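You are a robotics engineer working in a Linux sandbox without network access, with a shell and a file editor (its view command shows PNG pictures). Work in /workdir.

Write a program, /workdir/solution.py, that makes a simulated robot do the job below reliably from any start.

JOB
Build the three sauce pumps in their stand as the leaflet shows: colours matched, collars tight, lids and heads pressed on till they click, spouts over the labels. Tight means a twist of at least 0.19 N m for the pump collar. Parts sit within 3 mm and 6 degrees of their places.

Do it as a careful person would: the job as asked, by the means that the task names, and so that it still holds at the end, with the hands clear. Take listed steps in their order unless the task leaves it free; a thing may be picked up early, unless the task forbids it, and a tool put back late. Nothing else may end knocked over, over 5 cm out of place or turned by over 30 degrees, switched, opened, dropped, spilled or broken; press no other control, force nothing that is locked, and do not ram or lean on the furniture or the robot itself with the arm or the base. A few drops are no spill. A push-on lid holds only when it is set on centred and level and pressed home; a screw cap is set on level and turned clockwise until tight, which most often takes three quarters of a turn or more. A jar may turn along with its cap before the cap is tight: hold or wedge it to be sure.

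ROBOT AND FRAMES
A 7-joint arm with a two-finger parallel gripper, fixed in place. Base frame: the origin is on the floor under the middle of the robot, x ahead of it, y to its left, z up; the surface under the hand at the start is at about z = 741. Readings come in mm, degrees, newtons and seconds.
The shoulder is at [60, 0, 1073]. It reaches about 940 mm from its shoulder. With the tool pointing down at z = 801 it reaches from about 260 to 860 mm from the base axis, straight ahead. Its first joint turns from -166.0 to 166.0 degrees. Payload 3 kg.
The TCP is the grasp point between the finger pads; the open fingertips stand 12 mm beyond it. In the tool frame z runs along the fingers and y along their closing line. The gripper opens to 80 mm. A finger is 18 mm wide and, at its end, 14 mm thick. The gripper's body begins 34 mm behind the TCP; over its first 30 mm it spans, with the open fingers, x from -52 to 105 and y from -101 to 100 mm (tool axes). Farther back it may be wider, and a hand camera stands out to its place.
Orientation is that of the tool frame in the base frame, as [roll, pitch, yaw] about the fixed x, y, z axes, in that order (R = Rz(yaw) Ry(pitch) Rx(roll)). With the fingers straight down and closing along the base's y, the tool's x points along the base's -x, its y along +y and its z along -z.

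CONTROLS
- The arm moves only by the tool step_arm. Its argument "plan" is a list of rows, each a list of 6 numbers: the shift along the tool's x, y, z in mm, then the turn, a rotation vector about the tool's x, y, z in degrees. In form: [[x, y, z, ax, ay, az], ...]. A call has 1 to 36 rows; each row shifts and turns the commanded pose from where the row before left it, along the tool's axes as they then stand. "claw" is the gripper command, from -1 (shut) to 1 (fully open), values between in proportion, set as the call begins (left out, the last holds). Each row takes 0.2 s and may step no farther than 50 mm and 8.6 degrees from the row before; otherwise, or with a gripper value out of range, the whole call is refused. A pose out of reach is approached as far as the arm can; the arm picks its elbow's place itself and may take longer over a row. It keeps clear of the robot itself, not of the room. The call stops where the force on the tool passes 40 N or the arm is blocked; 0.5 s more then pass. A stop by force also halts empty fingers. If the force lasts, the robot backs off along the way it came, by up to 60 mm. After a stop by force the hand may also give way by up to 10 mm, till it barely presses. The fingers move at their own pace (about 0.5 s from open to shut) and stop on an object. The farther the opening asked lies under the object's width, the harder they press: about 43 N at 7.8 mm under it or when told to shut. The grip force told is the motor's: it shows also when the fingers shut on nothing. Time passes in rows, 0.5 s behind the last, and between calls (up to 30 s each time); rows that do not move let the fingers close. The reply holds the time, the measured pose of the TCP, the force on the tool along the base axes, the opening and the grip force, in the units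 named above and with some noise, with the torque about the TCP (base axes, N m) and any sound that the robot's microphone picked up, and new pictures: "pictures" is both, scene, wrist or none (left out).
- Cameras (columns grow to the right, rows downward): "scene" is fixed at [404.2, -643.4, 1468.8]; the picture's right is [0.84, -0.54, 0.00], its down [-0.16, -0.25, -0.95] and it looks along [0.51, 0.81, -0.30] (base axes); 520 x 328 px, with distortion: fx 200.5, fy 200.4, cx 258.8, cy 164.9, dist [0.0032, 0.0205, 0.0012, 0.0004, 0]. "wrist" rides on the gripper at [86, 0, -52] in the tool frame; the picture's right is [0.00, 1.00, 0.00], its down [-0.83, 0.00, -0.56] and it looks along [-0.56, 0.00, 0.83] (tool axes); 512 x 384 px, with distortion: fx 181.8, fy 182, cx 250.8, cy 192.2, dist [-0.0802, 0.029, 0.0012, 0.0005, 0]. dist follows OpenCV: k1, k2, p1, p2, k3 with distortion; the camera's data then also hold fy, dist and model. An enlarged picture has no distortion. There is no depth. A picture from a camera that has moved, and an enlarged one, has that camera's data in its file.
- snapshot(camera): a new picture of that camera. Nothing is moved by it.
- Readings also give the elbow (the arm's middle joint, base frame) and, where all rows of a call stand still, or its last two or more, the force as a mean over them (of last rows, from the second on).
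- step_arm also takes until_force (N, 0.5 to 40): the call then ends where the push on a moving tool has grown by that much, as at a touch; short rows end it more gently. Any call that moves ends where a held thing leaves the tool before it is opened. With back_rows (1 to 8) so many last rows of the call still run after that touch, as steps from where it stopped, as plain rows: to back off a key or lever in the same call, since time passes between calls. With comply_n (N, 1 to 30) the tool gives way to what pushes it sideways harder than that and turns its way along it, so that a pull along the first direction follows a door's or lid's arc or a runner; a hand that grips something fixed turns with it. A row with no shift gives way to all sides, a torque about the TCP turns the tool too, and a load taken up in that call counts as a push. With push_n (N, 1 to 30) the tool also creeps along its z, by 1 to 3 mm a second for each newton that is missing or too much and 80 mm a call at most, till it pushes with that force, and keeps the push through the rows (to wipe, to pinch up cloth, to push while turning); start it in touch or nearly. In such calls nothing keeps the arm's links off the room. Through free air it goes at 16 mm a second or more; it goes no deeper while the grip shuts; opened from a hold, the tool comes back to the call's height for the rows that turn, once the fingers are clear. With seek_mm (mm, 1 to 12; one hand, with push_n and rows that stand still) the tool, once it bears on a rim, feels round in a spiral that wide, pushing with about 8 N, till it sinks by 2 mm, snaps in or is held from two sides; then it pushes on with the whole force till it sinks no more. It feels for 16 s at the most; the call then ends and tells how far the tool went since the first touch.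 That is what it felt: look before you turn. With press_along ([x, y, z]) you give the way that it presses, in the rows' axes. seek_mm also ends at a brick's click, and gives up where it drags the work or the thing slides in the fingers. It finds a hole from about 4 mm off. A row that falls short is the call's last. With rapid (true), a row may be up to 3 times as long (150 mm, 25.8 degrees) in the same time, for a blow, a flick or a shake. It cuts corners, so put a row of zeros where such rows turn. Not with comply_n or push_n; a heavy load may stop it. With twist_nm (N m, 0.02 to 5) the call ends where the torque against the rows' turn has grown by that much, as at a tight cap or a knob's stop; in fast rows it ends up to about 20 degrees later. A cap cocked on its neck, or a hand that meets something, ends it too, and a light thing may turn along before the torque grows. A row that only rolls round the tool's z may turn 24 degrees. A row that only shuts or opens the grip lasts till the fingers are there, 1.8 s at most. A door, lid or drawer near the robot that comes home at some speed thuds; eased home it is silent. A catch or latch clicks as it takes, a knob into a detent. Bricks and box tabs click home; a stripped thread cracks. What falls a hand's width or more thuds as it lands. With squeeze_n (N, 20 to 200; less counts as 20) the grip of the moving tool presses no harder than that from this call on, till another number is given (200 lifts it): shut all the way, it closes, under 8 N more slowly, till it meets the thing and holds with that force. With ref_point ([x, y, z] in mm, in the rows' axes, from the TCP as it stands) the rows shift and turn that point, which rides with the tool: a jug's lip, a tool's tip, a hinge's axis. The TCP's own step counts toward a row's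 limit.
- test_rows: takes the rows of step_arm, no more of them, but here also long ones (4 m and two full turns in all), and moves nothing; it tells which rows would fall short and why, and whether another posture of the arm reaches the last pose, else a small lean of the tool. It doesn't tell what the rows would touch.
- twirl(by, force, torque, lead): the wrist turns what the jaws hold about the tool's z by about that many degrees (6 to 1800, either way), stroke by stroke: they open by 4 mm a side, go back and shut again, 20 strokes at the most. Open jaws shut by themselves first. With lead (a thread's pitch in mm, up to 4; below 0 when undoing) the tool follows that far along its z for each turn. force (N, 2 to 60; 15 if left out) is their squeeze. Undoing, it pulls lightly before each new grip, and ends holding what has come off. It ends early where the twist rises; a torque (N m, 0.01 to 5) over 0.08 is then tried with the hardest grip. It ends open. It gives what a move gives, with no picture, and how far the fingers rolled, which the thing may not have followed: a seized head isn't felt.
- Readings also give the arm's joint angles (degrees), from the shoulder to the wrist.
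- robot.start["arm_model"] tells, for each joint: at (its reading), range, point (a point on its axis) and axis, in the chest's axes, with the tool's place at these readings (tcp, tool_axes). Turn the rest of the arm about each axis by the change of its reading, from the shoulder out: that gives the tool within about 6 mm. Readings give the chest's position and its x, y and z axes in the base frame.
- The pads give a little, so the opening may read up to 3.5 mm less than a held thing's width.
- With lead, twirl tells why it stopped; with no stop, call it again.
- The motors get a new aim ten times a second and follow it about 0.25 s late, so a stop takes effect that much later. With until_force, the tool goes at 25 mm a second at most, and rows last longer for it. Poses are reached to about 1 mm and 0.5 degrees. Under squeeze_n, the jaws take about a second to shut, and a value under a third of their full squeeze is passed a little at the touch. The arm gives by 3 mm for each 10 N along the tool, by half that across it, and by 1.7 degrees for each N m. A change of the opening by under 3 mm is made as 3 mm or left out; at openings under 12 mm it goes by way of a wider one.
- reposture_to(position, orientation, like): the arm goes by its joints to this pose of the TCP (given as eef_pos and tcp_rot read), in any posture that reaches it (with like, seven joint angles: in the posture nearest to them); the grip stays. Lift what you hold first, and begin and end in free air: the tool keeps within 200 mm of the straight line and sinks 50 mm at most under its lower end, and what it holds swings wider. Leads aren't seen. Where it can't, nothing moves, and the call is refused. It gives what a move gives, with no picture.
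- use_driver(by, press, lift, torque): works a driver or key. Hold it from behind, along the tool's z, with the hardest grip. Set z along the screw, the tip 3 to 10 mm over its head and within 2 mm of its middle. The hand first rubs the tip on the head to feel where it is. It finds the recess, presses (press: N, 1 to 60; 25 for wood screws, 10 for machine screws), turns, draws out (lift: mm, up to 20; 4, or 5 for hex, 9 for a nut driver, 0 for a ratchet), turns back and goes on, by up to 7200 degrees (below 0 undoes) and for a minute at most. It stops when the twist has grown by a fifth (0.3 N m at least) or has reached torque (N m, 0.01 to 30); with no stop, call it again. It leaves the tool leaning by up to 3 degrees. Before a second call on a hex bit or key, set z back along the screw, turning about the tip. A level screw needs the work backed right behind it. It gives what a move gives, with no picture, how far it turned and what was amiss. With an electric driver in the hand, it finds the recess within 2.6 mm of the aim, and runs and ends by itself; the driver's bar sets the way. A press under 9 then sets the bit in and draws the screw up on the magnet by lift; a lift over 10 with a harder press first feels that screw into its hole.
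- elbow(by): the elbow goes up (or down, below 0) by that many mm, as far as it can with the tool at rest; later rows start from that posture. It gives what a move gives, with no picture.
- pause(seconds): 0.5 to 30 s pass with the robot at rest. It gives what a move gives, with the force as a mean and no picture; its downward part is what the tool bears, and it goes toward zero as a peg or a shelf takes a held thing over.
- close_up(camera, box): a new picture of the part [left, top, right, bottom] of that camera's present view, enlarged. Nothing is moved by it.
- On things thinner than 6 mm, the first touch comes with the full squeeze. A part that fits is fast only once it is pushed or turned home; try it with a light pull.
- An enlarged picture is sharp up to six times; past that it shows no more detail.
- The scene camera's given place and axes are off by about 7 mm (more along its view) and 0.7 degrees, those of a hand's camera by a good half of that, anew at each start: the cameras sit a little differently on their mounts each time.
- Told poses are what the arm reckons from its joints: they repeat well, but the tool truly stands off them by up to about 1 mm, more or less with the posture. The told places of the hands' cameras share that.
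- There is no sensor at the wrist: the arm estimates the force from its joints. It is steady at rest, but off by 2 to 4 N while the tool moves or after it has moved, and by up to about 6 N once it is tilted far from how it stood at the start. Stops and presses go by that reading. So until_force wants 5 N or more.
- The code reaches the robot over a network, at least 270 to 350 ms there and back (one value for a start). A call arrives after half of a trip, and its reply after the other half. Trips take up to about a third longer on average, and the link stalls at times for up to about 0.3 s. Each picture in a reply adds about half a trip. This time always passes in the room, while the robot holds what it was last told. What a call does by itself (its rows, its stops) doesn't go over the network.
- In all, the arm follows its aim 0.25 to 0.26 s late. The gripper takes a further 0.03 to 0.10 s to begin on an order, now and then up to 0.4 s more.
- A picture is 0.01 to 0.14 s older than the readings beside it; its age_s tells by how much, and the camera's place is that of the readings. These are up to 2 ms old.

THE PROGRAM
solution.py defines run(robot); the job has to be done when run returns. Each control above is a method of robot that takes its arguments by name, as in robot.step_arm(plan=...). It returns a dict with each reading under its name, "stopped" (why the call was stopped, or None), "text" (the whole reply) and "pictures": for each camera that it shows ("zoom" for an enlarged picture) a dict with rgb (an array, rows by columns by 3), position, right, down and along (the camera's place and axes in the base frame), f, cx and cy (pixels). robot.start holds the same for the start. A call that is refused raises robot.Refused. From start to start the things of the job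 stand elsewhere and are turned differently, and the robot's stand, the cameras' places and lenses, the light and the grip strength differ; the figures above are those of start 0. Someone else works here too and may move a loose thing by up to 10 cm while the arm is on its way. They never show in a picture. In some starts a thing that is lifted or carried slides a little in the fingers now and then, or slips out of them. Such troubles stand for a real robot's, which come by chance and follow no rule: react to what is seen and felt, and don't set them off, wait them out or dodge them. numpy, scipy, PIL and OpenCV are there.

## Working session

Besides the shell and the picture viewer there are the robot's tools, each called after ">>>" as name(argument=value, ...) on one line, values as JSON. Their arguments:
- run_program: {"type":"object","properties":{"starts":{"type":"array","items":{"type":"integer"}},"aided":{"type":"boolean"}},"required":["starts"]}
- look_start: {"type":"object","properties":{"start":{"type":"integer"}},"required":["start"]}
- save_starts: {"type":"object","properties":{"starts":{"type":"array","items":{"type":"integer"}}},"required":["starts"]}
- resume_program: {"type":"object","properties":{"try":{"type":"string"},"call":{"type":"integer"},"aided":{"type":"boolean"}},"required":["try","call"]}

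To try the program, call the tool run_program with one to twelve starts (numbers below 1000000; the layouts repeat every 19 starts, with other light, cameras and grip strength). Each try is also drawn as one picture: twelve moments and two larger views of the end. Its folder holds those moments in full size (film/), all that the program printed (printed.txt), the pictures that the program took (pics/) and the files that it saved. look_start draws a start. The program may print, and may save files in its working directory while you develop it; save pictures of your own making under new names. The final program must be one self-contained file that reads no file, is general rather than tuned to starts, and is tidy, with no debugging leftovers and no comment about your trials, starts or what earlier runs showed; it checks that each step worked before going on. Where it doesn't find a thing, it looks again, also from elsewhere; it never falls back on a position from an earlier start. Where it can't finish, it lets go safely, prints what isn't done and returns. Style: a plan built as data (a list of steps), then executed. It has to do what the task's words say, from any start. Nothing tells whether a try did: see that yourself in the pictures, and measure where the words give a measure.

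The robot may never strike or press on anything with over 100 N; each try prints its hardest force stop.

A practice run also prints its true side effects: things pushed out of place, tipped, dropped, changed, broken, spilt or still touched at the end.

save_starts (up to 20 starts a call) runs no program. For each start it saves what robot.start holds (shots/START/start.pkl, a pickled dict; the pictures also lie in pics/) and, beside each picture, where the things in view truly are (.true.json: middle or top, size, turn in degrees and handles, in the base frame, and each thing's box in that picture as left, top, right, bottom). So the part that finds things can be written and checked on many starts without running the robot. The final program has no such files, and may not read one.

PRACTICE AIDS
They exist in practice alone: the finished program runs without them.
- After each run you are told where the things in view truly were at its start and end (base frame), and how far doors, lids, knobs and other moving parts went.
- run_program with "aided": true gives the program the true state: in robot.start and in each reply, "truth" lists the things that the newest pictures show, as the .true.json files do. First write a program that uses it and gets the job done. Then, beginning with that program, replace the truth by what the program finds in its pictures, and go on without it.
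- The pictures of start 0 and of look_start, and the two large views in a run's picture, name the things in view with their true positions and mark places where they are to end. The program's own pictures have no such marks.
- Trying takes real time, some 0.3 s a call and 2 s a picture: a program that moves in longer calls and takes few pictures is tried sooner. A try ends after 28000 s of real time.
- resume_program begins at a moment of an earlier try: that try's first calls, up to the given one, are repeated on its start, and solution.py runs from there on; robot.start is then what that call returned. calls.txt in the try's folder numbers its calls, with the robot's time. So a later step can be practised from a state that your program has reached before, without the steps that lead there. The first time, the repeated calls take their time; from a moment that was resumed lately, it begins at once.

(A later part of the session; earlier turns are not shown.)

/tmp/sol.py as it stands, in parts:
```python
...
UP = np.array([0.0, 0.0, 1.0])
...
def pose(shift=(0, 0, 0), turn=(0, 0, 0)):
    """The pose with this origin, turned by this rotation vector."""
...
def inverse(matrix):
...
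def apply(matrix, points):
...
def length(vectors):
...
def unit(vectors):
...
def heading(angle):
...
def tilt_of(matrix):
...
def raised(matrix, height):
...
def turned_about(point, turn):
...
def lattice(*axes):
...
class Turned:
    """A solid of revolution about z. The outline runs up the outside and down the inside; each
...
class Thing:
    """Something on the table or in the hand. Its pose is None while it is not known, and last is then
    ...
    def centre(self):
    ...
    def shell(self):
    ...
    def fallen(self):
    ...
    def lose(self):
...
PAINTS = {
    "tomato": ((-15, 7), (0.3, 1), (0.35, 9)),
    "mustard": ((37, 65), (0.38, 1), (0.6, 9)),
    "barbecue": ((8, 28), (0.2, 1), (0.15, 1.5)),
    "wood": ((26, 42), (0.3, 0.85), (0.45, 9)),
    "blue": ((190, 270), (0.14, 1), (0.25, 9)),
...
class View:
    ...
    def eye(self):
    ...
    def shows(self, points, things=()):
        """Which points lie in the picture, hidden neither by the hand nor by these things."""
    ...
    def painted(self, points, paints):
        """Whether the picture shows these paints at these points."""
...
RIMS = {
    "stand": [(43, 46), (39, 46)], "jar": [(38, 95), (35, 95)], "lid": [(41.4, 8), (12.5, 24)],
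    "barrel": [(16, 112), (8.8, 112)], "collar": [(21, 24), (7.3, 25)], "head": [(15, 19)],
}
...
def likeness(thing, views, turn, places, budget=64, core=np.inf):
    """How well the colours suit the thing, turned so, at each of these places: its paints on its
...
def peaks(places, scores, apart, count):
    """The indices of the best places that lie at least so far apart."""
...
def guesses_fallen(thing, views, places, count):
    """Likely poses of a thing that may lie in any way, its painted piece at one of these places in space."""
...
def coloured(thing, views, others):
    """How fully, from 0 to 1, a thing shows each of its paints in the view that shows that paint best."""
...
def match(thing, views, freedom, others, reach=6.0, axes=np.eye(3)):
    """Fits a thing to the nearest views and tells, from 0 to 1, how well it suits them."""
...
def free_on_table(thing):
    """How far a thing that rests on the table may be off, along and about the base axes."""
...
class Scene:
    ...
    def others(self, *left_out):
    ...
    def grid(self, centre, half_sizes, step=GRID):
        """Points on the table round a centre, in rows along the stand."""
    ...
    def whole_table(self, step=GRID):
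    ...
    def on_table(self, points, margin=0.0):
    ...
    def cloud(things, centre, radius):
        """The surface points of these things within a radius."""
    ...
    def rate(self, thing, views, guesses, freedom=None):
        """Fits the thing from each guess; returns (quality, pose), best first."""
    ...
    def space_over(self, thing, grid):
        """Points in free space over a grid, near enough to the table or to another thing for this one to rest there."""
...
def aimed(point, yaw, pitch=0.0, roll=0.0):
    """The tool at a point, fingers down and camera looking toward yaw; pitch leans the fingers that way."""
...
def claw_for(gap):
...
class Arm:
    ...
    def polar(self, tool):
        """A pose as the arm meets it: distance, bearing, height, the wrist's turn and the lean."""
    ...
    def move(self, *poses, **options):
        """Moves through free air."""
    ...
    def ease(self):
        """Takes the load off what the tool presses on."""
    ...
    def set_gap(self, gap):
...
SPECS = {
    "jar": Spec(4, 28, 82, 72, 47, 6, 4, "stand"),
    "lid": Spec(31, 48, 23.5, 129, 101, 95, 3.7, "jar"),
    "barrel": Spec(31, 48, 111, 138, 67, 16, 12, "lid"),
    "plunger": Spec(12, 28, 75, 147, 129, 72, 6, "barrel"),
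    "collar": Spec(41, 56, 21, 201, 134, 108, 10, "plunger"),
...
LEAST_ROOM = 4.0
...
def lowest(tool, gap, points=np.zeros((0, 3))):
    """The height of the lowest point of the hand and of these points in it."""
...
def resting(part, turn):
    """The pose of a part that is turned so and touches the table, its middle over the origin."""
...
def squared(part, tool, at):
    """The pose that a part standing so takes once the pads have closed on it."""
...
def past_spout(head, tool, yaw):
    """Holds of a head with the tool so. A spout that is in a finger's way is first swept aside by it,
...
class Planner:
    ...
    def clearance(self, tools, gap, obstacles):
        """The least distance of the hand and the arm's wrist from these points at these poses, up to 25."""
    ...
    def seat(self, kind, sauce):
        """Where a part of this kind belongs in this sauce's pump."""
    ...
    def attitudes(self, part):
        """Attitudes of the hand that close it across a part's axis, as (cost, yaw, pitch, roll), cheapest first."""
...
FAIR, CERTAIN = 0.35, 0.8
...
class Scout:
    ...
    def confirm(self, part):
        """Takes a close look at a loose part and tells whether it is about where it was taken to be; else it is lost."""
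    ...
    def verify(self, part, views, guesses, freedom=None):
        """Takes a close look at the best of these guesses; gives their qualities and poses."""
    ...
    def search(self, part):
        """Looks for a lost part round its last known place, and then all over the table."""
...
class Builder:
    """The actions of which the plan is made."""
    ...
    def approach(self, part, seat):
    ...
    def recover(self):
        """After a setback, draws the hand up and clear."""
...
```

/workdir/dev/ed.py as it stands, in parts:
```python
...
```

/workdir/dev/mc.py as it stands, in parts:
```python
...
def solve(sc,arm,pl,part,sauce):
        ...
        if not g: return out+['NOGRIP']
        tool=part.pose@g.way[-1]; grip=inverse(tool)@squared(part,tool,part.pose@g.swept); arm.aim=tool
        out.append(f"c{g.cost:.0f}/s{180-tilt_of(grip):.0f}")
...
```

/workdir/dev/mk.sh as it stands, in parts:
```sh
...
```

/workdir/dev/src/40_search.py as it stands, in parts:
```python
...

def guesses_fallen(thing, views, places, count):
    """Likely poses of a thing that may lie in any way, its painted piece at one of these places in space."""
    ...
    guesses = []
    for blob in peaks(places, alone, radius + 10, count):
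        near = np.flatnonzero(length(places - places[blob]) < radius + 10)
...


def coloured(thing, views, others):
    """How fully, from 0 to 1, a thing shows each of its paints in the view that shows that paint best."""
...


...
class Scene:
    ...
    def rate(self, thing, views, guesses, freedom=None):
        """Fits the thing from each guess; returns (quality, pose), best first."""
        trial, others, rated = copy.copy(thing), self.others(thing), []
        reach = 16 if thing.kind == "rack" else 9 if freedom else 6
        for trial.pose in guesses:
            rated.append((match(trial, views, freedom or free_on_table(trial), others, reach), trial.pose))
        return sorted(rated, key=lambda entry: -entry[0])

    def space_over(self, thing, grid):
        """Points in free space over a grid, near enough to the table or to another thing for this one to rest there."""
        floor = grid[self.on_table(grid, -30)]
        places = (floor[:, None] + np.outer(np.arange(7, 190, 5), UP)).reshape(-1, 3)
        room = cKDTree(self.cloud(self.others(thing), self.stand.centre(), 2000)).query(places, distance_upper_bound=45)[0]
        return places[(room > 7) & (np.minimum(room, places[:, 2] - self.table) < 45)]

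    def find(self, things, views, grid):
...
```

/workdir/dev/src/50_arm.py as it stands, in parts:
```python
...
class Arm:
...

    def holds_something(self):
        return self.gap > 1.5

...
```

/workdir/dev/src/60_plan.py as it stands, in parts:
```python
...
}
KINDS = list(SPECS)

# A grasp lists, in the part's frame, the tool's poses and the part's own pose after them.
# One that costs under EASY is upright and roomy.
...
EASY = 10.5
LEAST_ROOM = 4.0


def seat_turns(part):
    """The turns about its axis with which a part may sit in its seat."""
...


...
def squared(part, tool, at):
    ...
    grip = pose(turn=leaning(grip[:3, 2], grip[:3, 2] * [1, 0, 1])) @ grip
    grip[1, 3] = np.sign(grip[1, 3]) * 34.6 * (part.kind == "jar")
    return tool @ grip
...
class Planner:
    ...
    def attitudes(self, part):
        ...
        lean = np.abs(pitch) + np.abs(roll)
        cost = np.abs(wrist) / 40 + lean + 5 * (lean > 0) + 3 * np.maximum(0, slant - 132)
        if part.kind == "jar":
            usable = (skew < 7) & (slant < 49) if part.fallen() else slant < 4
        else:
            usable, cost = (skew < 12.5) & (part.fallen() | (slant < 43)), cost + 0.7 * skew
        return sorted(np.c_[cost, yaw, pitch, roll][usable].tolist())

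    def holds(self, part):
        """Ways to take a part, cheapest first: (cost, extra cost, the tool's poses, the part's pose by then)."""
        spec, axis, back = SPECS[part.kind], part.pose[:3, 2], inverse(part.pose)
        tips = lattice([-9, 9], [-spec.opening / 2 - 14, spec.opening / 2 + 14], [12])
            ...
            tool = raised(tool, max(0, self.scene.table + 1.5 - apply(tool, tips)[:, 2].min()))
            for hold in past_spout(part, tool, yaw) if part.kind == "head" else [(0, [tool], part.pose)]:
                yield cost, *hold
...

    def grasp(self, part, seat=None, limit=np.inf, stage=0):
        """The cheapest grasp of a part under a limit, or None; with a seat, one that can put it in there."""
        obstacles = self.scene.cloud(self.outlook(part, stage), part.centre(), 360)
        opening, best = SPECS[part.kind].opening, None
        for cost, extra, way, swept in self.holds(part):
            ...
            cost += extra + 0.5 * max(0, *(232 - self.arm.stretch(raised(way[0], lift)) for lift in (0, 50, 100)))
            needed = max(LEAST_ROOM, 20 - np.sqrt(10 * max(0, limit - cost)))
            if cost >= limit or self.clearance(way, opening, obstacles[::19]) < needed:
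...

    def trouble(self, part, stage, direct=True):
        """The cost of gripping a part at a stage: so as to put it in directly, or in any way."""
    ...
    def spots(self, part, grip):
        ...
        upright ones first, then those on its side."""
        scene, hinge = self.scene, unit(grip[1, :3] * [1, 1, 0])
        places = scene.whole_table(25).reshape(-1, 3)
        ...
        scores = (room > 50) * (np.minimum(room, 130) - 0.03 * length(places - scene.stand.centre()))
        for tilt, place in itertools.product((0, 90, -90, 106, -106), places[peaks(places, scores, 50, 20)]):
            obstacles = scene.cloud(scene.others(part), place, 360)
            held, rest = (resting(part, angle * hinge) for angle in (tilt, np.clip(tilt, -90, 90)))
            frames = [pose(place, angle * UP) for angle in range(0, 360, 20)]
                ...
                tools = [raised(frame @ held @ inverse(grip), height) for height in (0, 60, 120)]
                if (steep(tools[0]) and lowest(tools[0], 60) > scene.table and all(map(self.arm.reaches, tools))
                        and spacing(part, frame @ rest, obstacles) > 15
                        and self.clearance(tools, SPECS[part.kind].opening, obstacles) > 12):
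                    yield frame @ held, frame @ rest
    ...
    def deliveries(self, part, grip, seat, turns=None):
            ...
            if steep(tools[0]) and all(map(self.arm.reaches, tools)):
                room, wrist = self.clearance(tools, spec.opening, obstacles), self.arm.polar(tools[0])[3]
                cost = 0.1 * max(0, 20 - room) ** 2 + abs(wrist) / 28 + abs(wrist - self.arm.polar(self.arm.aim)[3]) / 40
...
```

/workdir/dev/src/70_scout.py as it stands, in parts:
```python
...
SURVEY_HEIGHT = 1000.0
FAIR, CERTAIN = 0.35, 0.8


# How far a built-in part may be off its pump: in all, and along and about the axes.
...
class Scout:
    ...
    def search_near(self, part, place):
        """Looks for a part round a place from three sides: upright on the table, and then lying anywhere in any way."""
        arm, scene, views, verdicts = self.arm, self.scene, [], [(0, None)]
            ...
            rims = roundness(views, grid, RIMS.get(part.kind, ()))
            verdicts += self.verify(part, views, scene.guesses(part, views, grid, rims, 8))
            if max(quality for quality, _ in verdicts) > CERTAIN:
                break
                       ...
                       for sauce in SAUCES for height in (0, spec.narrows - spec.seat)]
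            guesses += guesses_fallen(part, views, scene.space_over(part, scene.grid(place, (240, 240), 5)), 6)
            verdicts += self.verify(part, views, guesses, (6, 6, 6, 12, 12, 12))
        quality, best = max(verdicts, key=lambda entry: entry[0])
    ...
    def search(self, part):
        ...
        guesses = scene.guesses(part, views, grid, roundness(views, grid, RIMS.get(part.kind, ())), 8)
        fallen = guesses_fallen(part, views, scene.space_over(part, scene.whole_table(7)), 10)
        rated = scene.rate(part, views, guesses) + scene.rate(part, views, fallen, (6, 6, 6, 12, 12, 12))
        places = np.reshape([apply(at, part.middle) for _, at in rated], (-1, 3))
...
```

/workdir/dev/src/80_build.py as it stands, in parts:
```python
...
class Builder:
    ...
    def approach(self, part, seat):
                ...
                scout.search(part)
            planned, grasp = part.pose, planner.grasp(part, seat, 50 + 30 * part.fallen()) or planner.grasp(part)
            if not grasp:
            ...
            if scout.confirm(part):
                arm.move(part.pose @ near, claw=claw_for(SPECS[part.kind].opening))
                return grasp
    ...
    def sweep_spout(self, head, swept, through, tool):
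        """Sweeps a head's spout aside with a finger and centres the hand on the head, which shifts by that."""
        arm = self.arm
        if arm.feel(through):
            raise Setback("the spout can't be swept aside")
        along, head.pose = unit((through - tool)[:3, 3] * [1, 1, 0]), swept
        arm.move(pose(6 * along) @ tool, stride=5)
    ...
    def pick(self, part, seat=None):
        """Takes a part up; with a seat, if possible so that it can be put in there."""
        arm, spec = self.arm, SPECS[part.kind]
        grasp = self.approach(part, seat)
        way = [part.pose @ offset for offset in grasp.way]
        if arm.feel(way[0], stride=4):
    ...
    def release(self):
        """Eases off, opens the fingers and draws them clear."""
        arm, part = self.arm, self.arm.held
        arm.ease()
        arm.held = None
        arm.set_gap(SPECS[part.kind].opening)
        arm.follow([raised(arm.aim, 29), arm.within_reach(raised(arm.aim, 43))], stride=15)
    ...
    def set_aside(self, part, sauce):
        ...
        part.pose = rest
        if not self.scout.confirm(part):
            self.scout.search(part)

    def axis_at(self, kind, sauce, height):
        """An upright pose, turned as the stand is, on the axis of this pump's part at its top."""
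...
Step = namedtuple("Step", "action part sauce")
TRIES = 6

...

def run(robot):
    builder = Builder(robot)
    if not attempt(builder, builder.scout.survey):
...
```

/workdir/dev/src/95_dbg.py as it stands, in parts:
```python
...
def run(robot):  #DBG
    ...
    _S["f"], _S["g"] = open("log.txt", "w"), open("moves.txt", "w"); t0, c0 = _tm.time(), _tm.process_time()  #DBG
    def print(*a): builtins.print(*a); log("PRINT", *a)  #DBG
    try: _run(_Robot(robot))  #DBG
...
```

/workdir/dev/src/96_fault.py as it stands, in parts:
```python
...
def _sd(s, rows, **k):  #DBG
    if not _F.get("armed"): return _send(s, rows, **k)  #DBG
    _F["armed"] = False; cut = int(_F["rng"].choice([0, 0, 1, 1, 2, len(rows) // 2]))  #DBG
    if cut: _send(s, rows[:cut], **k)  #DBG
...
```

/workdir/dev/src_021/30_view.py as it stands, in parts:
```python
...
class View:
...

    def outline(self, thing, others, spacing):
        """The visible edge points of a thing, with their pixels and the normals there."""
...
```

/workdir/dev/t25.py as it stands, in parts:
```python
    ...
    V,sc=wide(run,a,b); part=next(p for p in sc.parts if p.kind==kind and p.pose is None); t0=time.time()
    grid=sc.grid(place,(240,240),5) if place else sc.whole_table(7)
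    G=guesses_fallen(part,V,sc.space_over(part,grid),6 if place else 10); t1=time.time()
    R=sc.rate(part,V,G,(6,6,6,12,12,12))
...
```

```bash
cd /workdir/dev; cat > p.py <<'E'
from ed import *
sub('''    def outline(self, thing, others, spacing):''','''    def without(self, things):
        """This view with no paint where these things are."""
        view = copy.copy(self)
        view.paints = self.paints.copy()
        for thing in things:
            points = thing.shell()
            pixels = self.pixels(points[self.shows(points)]).astype(np.int32)
            if len(pixels):
                for thickness in (cv2.FILLED, 5):
                    cv2.drawContours(view.paints, [cv2.convexHull(pixels)], 0, 0, thickness)
        return view

    def outline(self, thing, others, spacing):''')
between('def guesses_fallen(','def coloured(','''def guesses_fallen(thing, views, others, places, count):
    """Likely poses of a thing that may lie in any way, its painted piece at one of these places in space."""
    paints = [paint for paint in PAINTS if paint in thing.paints]
    core = RIMS.get(thing.kind, [[9]])[0][0] + 1
    piece = thing.points[np.isin(thing.paints, paints) & (length(thing.points[:, :2]) < core)]
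    middle, halves = piece.mean(0), np.ptp(piece, axis=0)[1:] / 2
    radius, ring = length(halves), np.array([heading(angle) for angle in range(0, 360, 45)])
    bare = [view.without(others) for view in views]
    places = places[sum(view.shows(places) * (view.painted(places[:, None], paints).any(1) - 0.4) for view in bare) > 0.7]
    alone, weight = 0.0, 0.3
    for view in bare:
        inner, outer = (view.painted((places[:, None] + size * ring)[:, :, None], paints).any(2).mean(1)
                        for size in (0.7 * halves.min(), radius + 5))
        alone, weight = alone + view.shows(places) * inner * (1 - outer), weight + view.shows(places)
    spins = range(0, 360, 30 if thing.kind == "head" else 360)
    turns = [pose(turn=tilt * heading(angle)) @ pose(turn=spin * UP) @ pose(-middle)
             for tilt, spin in itertools.product(range(0, 181, 30), spins)
             for angle in np.linspace(0, 360, 1 + int(radius * np.sin(np.radians(tilt))), endpoint=False)]
    guesses = []
    for blob in peaks(places, alone / weight, radius + 10, count):
        near = np.flatnonzero(length(places - places[blob]) < radius + 10)
        near = places[near[np.argsort(-alone[near])[:int(15 * radius)]]]
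        table = np.array([likeness(thing, views, turn, near, 32) for turn in turns])
        guesses += [pose(near[table[index].argmax()]) @ turns[index] for index in np.argsort(-table.max(1))[:12]]
    return guesses


''')
sub('''    def space_over(self, thing, grid):
        """Points in free space over a grid, near enough to the table or to another thing for this one to rest there."""
        floor = grid[self.on_table(grid, -30)]
        places = (floor[:, None] + np.outer(np.arange(7, 190, 5), UP)).reshape(-1, 3)
        room = cKDTree(self.cloud(self.others(thing), self.stand.centre(), 2000)).query(places, distance_upper_bound=45)[0]
        return places[(room > 7) & (np.minimum(room, places[:, 2] - self.table) < 45)]
''','''    def guesses_fallen(self, thing, views, grid, count):
        """Poses worth trying for a thing that lies on the grid or leans on another thing there."""
        places = (grid[self.on_table(grid, -30)][:, None] + np.outer(np.arange(8, 50, 5), UP)).reshape(-1, 3)
        return guesses_lying(thing, views, self.others(thing), places, count)
''')
sub('def guesses_fallen(thing, views, others','def guesses_lying(thing, views, others')
sub('guesses_fallen(part, views, scene.space_over(part, scene.grid(place, (240, 240), 5)), 6)','scene.guesses_fallen(part, views, scene.grid(place, (240, 240), 5), 5)')
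sub('guesses_fallen(part, views, scene.space_over(part, scene.whole_table(7)), 10)','scene.guesses_fallen(part, views, scene.whole_table(6), 8)')
E
python3 p.py; sed -i 's/G=guesses_fallen(part,V,sc.space_over(part,grid),6 if place else 10)/G=sc.guesses_fallen(part,V,grid,5 if place else 8)/; s/whole_table(7)/whole_table(6)/' t25.py; sed -i "s/CASES=\[/CASES=[('023_start2',507,516,'plunger',(480,148)),/" t25.py; python3 t25.py;  awk '$1>=505 && $1<=518' ../runs/023_start2/log.txt | cut -c1-100
```

```text
 505    > step_arm ['heard: thud'] 23.90
 506 PRINT Setback: the held thing left the tool
 510 verify 0.56 0.61 [441.3 194.3 790.4] 0.00
 511 verify 0.29 0.14 [513.2 179.4 784.9] 0.00
 514 verify 0.62 0.94 [441.3 194.1 790.4] 0.00
 514 grasp 14.62 7.91 1 [427.9 27.0 818.6 0.0 0.0 -0.0]
 517 confirm True [441.4 194.0 743.6] [0.05 -0.06] 0.00
 517       true pump plunger [441.0, 194.0] [744.0, 837.0] yaw -50.00 tilt 0Traceback (most recent call last):
  File "/workdir/dev/t25.py", line 10, in <module>
    V,sc=wide(run,a,b); part=next(p for p in sc.parts if p.kind==kind and p.pose is None); t0=time.time()
                             ~~~~^^^^^^^^^^^^^^^^^^^^^^^^^^^^^^^^^^^^^^^^^^^^^^^^^^^^^^^^
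StopIteration
```

```bash
cd /workdir/dev; sed -i "s/507,516/507,513/" t25.py; python3 t25.py
```

```text
023_start2 plunger 2 12 0.2s 0.2s blobs [482 191 813]
     0.73[475 184 759]t82 0.70[523 168 742]t142 0.61[509 182 745]t149 0.52[470 150 796]t60 0.47[484 161 815]t24
023_start2 barrel 3 60 9.0s 1.6s blobs [155 603 769] [194 409 754] [337 369 750] [363 326 773] [501 281 779]
     0.91[338 370 751]t84 0.89[338 370 751]t84 0.88[338 370 750]t84 0.88[338 370 750]t83 0.86[338 371 750]t85
023_start2 barrel 6 96 22.5s 3.1s blobs [335 370 756] [-22 804 765] [1106  230  779] [-22 804 765] [312 408 749] [982 129 746] [1128  231  769] [149 727 753]
     0.95[338 370 751]t85 0.95[338 370 751]t85 0.95[339 370 750]t86 0.78[337 368 755]t100 0.76[337 370 753]t101
023_start17 barrel 3 60 12.7s 1.7s blobs [-63 692 773] [-291  640  747] [-26 621 763] [-291  640  747] [-237  638  752]
     0.97[-27 615 763]t68 0.96[-27 615 763]t68 0.93[-27 615 763]t68 0.51[-29 617 759]t57 0.45[-25 615 767]t82
023_start6 jar 3 60 14.6s 2.1s blobs [171 761 780] [-210  811  760] [-77 638 798] [171 761 780] [-80 768 760]
     0.50[177 731 783]t118 0.48[181 730 774]t56 0.43[184 734 768]t53 0.40[152 743 789]t140 0.37[186 735 770]t49
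023_start17 jar 3 60 11.8s 2.5s blobs [-89 730 758] [-195  695  772] [-86 728 758] [-33 690 759] [ 18 524 739]
     0.99[-54 702 775]t90 0.98[-54 702 775]t90 0.98[-54 702 775]t90 0.97[-54 702 775]t90 0.97[-54 702 775]t90
023_start6 collar 3 60 2.9s 2.1s blobs [349 418 772] [326 450 758] [328 316 762] [387 302 767] [320 457 762]
     0.59[341 451 758]t58 0.46[311 484 761]t63 0.40[332 303 772]t87 0.40[341 435 762]t29 0.36[340 436 766]t116
023_start2 collar 3 60 2.7s 2.1s blobs [375 492 745] [375 492 755] [173 498 776] [404 520 755] [141 537 751]
     0.55[392 484 740]t84 0.54[406 519 753]t44 0.53[374 482 774]t105 0.53[379 490 760]t46 0.53[379 490 760]t46
```

```bash
cd /workdir/dev; cat > t26.py <<'E'
from dbg import *
flip=pose((0,0,25),(180,0,0))
for name,out in dict(now=[(17, 0, "black"), (20, 0), (21, 1), (21, 23.8), (19.8, 25), (7.8, 25), (6.7, 23.9, "plain"),(6.7, 21), (17, 21)],
   b=[(16.5, 0, "black"), (20, 0), (21, 1), (21, 23.8), (19.8, 25), (7.8, 25), (6.7, 23.9, "plain"),(6.7, 21,"black"), (16.5, 21)],
   c=[(17.3, 0, "black"), (20, 0), (21, 1), (21, 23.8), (19.8, 25), (7.8, 25), (6.7, 23.9, "plain"),(6.7, 21,"black"), (17.3, 21)]).items():
  print(name,end=': ')
  for run,ns,xy in (('023_start6',(403,406,410,418,420),(370.1,320.2)),('023_start2',(635,638,647,649),(385.8,484.2)),('023_start13',(442,445,447),(383,313)),('023_start2',(618,620),(317.5,512.4))):
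    for n in ns:
        v,sc=at(run,n); t=Thing('collar'); t.solids=[Turned(out)]; q=[]
        oth=[o for o in sc.others() if o.kind!='collar']
        for F in (np.eye(4),flip):
            t.pose=pose((*xy,sc.table))@F; q.append(match(t,[v],(2,2,0,0,0,0),oth,2))
        print(f"{q[0]:.2f}/{q[1]:.2f}",end=' ')
    print('|',end=' ')
  print()
E
python3 t26.py
```

```text
now: 0.65/0.65 0.74/0.76 0.67/0.63 0.66/0.67 0.67/0.62 | 0.72/0.76 0.72/0.74 0.74/0.71 0.70/0.67 | 0.91/0.57 0.92/0.56 0.95/0.57 | 0.88/0.53 0.91/0.56 | 
b: 0.59/0.76 0.67/0.79 0.61/0.63 0.61/0.76 0.62/0.71 | 0.67/0.82 0.66/0.79 0.67/0.76 0.64/0.71 | 0.86/0.51 0.88/0.50 0.88/0.55 | 0.84/0.48 0.86/0.54 | 
c: 0.59/0.77 0.68/0.85 0.62/0.72 0.61/0.77 0.62/0.66 | 0.67/0.84 0.66/0.79 0.67/0.82 0.64/0.70 | 0.86/0.50 0.88/0.49 0.88/0.53 | 0.84/0.47 0.86/0.52 | 
```

```bash
cd /workdir/dev; cat > p.py <<'E'
from ed import *
sub('''[(17, 0, "black"), (20, 0), (21, 1), (21, 23.8), (19.8, 25), (7.8, 25), (6.7, 23.9, "plain"),
                   (6.7, 21), (17, 21)]''','''[(17.3, 0, "black"), (20, 0), (21, 1), (21, 23.8), (19.8, 25), (7.8, 25), (6.7, 23.9, "plain"),
                   (6.7, 21), (6.8, 21, "black"), (17.3, 21)]''')
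between('''    spins = range(0, 360, 30 if thing.kind == "head" else 360)''','def coloured(','''    spins = range(0, 360, 30 if thing.kind == "head" else 360)
    guesses, alone = [], alone / weight
    for blob in peaks(places, alone, 2 * radius + 10, count):
        near = np.flatnonzero(length(places - places[blob]) < radius + 5)
        near = places[near[np.argsort(-alone[near])[:int(15 * radius)]]]
        for tilt in range(0, 181, 30):
            angles = np.linspace(0, 360, 1 + int(radius * np.sin(np.radians(tilt))), endpoint=False)
            turns = [pose(turn=tilt * heading(angle)) @ pose(turn=spin * UP) @ pose(-middle)
                     for angle in angles for spin in spins]
            table = np.array([likeness(thing, views, turn, near, 32) for turn in turns])
            best = np.argsort(-table.max(1))[:8 if tilt == 90 else 3]
            guesses += [pose(near[table[index].argmax()]) @ turns[index] for index in best]
    return guesses


''')
sub('''        for trial.pose in guesses:
            rated.append((match(trial, views, freedom or free_on_table(trial), others, reach), trial.pose))
''','''        twins = [other.centre() for other in others if other.kind == thing.kind]
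        for trial.pose in guesses:
            quality = match(trial, views, freedom or free_on_table(trial), others, reach)
            rated.append((quality * all(length(trial.centre() - twin) > 15 for twin in twins), trial.pose))
''')
sub('''"""Fits the thing from each guess; returns (quality, pose), best first."""''','''"""Fits the thing from each guess; gives (quality, pose), best first. A fit to another known thing is void."""''')
sub('''            verdicts += self.verify(part, views, scene.guesses(part, views, grid, rims, 8))
''','''            guesses = scene.guesses(part, views, grid, rims, 8)
            guesses += [guess @ turned_about(part.middle, (0, 180, 0)) for guess in guesses]
            verdicts += self.verify(part, views, guesses)
''')
sub("upright on the table, and then lying anywhere in any way.","standing on either end, and then lying in any way.")
sub("verdicts += self.verify(part, views, guesses, (6, 6, 6, 12, 12, 12))","""guesses = [guess for _, guess in scene.rate(part, views, guesses, TUMBLED)[:20]]
            verdicts += self.verify(part, views, guesses, TUMBLED)""")
sub("fallen, (6, 6, 6, 12, 12, 12))","fallen, TUMBLED)")
sub('''FAIR, CERTAIN = 0.35, 0.8

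''','''FAIR, CERTAIN = 0.35, 0.8
TUMBLED = (6, 6, 6, 12, 12, 12)
''')
# grips
sub('''KINDS = list(SPECS)
''','''KINDS = list(SPECS)
FALLEN_JAR = SPECS["jar"]._replace(width=75, opening=80, grip=87)
''')
sub('''def seat_turns(part):''','''def spec_to_pick(part):
    """A standing jar is taken by its wall, a fallen one across its body."""
    return FALLEN_JAR if part.kind == "jar" and part.fallen() else SPECS[part.kind]


def seat_turns(part):''')
sub('''grip[1, 3] = np.sign(grip[1, 3]) * 34.6 * (part.kind == "jar")''','''grip[1, 3] = np.sign(grip[1, 3]) * 34.6 * (spec_to_pick(part) is SPECS["jar"])''')
sub('''        cost = np.abs(wrist) / 40 + lean + 5 * (lean > 0) + 3 * np.maximum(0, slant - 132)
        if part.kind == "jar":
            usable = (skew < 7) & (slant < 49) if part.fallen() else slant < 4
        else:
            usable, cost = (skew < 12.5) & (part.fallen() | (slant < 43)), cost + 0.7 * skew
''','''        cost = np.abs(wrist) / 40 + lean + 5 * (lean > 0) + 0.7 * skew
        jar = part.kind == "jar"
        usable = (skew < (4 if jar else 12.5)) & (slant < (136 if part.fallen() else 4 if jar else 43))
''')
between('''        spec, axis, back = SPECS[part.kind], part.pose[:3, 2], inverse(part.pose)''','''            for hold in past_spout(''','''        spec, axis, back = spec_to_pick(part), part.pose[:3, 2], inverse(part.pose)
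        tips = lattice([-9, 9], [-spec.opening / 2 - 14, spec.opening / 2 + 14], [12])
        for cost, yaw, pitch, roll in self.attitudes(part):
            tool = aimed(apply(part.pose, spec.grip * UP), yaw, pitch, roll)
            if spec is SPECS["jar"]:
                yield from ((cost, 0, [tool @ pose((0, side, 0))], part.pose) for side in (-36, 36))
                continue
            floor = {"lid": 11.5, "barrel": 99}.get(part.kind, 2)
            tool = pose(axis * max(0, floor - apply(back @ tool, tips)[:, 2].min())) @ tool
            tool = raised(tool, max(0, self.scene.table + 1.5 - apply(tool, tips)[:, 2].min()))
            if part.fallen():
                in_palm = max(0, -32 - apply(inverse(tool), part.shell())[:, 2].min())
                if in_palm > 8:
                    continue
                tool = tool @ pose(-in_palm * UP)
''')
sub('''        opening, best = SPECS[part.kind].opening, None''','''        opening, best = spec_to_pick(part).opening, None''')
sub('''    def grasp(self, part, seat=None, limit=np.inf, stage=0):''','''    def grasp(self, part, seat=None, limit=np.inf, stage=0, least_room=4.0):''')
sub('needed = max(LEAST_ROOM,','needed = max(least_room,')
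sub('''LEAST_ROOM = 4.0
''','')
sub('''    def trouble(self, part''','''    def best_grasp(self, part, seat):
        """A good grasp that can put the part in; else a fair one to move it; else any at all, however narrow."""
        return (self.grasp(part, seat, 50 + 30 * part.fallen()) or self.grasp(part, limit=70)
                or self.grasp(part, least_room=0.5))

    def trouble(self, part''')
sub('planner.grasp(part, seat, 50 + 30 * part.fallen()) or planner.grasp(part)','planner.best_grasp(part, seat)')
sub('''lowest(tools[0], 60) > scene.table and''','''lowest(tools[0], gap) > scene.table - 5 and''')
sub('''self.clearance(tools, SPECS[part.kind].opening, obstacles) > 12''','''self.clearance(tools, gap, obstacles) > 12''')
sub('''        scene, hinge = self.scene, unit(grip[1, :3] * [1, 1, 0])''','''        scene, gap, hinge = self.scene, self.arm.loose_gap(), unit(grip[1, :3] * [1, 1, 0])''')
sub('''self.clearance(tools, spec.opening, obstacles), self''','''self.clearance(tools, self.arm.loose_gap(), obstacles), self''')
sub('''    def holds_something(self):''','''    def loose_gap(self):
        """The opening that frees what the fingers hold."""
        return np.clip(self.gap + 16, 28, 80)

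    def holds_something(self):''')
sub('''        arm, part = self.arm, self.arm.held
        arm.ease()
        arm.held = None
        arm.set_gap(SPECS[part.kind].opening)''','''        arm = self.arm
        arm.ease()
        arm.held = None
        arm.set_gap(arm.loose_gap())''')
sub('''arm.move(part.pose @ near, claw=claw_for(SPECS[part.kind].opening))''','''arm.move(part.pose @ near, claw=claw_for(spec_to_pick(part).opening))''')
sub('''        arm, spec = self.arm, SPECS[part.kind]
        grasp = self.approach(part, seat)
        way = [''','''        arm, grasp = self.arm, self.approach(part, seat)
        spec, way = spec_to_pick(part), [''')
between('def run(robot):\n    builder',None,'''def execute(builder, plan):
    """Takes the steps in their order and gives those that aren't done. A step that fails is taken up again after
    the others of its kind, which may have been in its way; till it works, its pump isn't built any further."""
    undone = []
    for _, steps in itertools.groupby(plan, key=lambda step: step.part.kind):
        for _ in range(2):
            failed = []
            for step in steps:
                log("STEP", *step)  #DBG
                waiting = {earlier.sauce for earlier in undone + failed if earlier.action != "set_aside"}
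                if (builder.arm.held or step.sauce in waiting
                        or not attempt(builder, getattr(builder, step.action), step.part, step.sauce)):
                    failed.append(step)
                if builder.arm.held is step.part:
                    attempt(builder, builder.set_aside, step.part, step.sauce)
            steps = failed
        undone += [step for step in steps if step.action != "set_aside"]
    return undone


def run(robot):
    builder = Builder(robot)
    if not attempt(builder, builder.scout.survey):
        print("Not done: no pump is built, as the stand wasn't found.")
        return
    undone = execute(builder, make_plan(builder.planner))
    if builder.arm.held:
        attempt(builder, builder.set_down, 300)
    builder.recover()
    for step in undone:
        print(f"Not done: {step.action} of the {step.sauce} {step.part.kind}")
    if not undone:
        print("The three pumps are built.")


''')
sub('TRIES = 6','TRIES = 5')
E
python3 p.py; sed -i 's/G\[::12\]/G[::22]/' t25.py; sed -i 's/; arm.aim=tool$/; arm.aim=tool; arm.gap=spec_to_pick(part).width/' mc.py; export OMP_NUM_THREADS=1 OPENBLAS_NUM_THREADS=1; (timeout 560 python3 mc.py 19 jar:90 barrel:84 plunger:93 collar:90 collar:180 lid:180 > /tmp/o1 2>&1 & sleep 2; python3 t25.py | grep -v blobs; wait; cat /tmp/o1)
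```

```text
     0.87[514 157 745]t145 0.80[498 173 738]t175 0.70[523 168 742]t142 0.61[509 182 745]t149 0.52[470 150 796]t60
     0.91[338 370 751]t84 0.89[338 370 751]t84 0.89[338 370 750]t85 0.88[338 370 750]t84 0.88[338 370 750]t83
     0.95[338 370 751]t85 0.95[338 370 751]t85 0.95[339 370 750]t86 0.76[337 370 753]t101 0.70[339 369 751]t71
     0.32[-37 741 756]t155 0.29[-10 707 746]t10 0.28[-42 725 776]t126 0.23[-301  641  747]t71 0.23[-30 719 786]t152
     0.99[175 722 787]t89 0.97[175 722 787]t89 0.97[175 722 787]t89 0.50[181 728 776]t57 0.48[181 730 774]t56
     0.98[-54 702 775]t90 0.98[-54 702 775]t90 0.97[-54 702 775]t90 0.97[-54 702 775]t90 0.96[-54 702 775]t90
     0.50[360 421 755]t102 0.44[336 458 758]t27 0.43[314 296 764]t85 0.42[382 279 770]t80 0.42[382 279 755]t82
     0.76[385 482 751]t173 0.53[374 482 774]t105 0.52[408 518 752]t43 0.52[406 519 753]t44 0.50[379 490 760]t45
    0 937 -85 NOGRIP;    6 791 -10 NOGRIP;    10 911 50 NOGRIP;    16 901 -101 NOGRIP;
 jar:90 {'NOGRIP0': 4, 'ok1': 1, 'ok2': 13} 11s
    15 697 111 c48/s60 NOSPOT;
 barrel:84 {'NOSPOT1': 1, 'ok1': 4, 'ok2': 13} 32s
    3 448 64 NOGRIP;    10 343 92 NOGRIP;    17 293 82 NOGRIP;
 plunger:93 {'NOGRIP0': 3, 'ok1': 5, 'ok2': 11} 34s
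    7 683 -88 NOGRIP;
 collar:90 {'NOGRIP0': 1, 'ok1': 6, 'ok2': 12} 25s
    4 711 -51 NOGRIP;    5 508 -85 NOGRIP;    6 722 140 NOGRIP;    11 520 18 NOGRIP;    14 816 47 NOGRIP;
 collar:180 {'NOGRIP0': 5, 'ok2': 14} 33s
    7 756 -94 NOGRIP;
 lid:180 {'NOGRIP0': 1, 'ok2': 18} 21s
```

```bash
cd /workdir/dev; cat > p.py <<'E'
from ed import *
sub('peaks(places, alone, 2 * radius + 10, count)','peaks(places, alone, radius + 10, count)')
sub('places[blob]) < radius + 5)','places[blob]) < 0.6 * radius + 8)')
E
python3 p.py; cat > q.py <<'E'
from mc import *
rng=np.random.default_rng(1)
for i in range(16):
    sc,arm,pl,part,sauce=setup(i%19,'barrel',rng); place(sc,part,rng,84.,(40,100))
g=pl.best_grasp(part,pl.seat('barrel',sauce)); tool=part.pose@g.way[-1]; grip=inverse(tool)@squared(part,tool,part.pose@g.swept); print(grip, arm.polar(tool))
hinge=unit(grip[1,:3]*[1,1,0])
for t in (0,90,-90,106,-106):
    T=resting(part,t*hinge)@inverse(grip); print(t,tilt_of(T),lowest(T,47),T[2,3])
E
export OMP_NUM_THREADS=1 OPENBLAS_NUM_THREADS=1; python3 q.py; python3 t25.py | grep -v blobs | cut -c1-80
```

```text
[[  0.5   -0.     0.87 -97.68]
 [ -0.    -1.    -0.    -0.  ]
 [  0.87   0.    -0.5   56.4 ]
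 [  0.     0.     0.     1.  ]] [683.2   72.12 758.68 -78.38 -23.51  -4.83]
0 119.99999999999999 84.76090763726909 112.79422863405989
90 29.999999999999964 -247.82685902179838 16.000000000000124
-90 150.00000000000003 -5.323085463760307 15.999999999999876
106 14.0 -261.7818024792949 14.71335735120418
-106 134.00000000000003 -35.80962034783049 14.713357351203943
     0.87[514 157 745]t145 0.80[498 173 738]t175 0.70[523 168 742]t142 0.61[509 
     0.91[338 370 751]t84 0.89[338 370 751]t84 0.89[338 370 750]t85 0.88[338 370
     0.95[338 370 751]t85 0.95[338 370 751]t85 0.95[339 370 750]t86 0.76[337 370
     0.97[-27 615 763]t68 0.97[-27 615 763]t68 0.96[-27 615 763]t68 0.93[-27 615
     0.99[175 722 787]t89 0.98[175 722 787]t89 0.98[175 722 788]t89 0.97[175 722
     0.98[-54 702 775]t90 0.98[-54 702 775]t90 0.98[-54 702 775]t90 0.98[-54 703
     0.58[341 450 758]t58 0.50[360 421 755]t102 0.47[311 484 762]t63 0.45[323 46
     0.79[386 483 750]t175 0.76[385 482 751]t173 0.72[385 483 751]t172 0.58[417 
```

```bash
cd /workdir/dev; cat > p.py <<'E'
from ed import *
sub('(0, 90, -90, 106, -106)','(0, 90, -90, 106, -106, 78, -78)')
sub('(tilt, np.clip(tilt, -90, 90))','(tilt, 90 * np.sign(tilt))')
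sub('''        if not self.scout.confirm(part):
            self.scout.search(part)

    def axis_at''','''        if part.fallen():
            part.lose()
        if part.pose is None or not self.scout.confirm(part):
            self.scout.search(part)

    def axis_at''')
sub('def print(*a): builtins.print(*a); log("PRINT", *a)','def print(*a): a[0].startswith(("Setback", "Not")) or builtins.print(*a); log("PRINT", *a)')
sub('rng"].choice([0, 0, 1, 1, 2, len(rows) // 2])','rng"].choice([0, 1, 1] if s.held.kind == "jar" else [0, 1, 1, 2, 2, len(rows) // 2])')
E
python3 p.py; sh mk.sh; python3 fake.py 15
```

```text
1875 solution.py
1274 341
```

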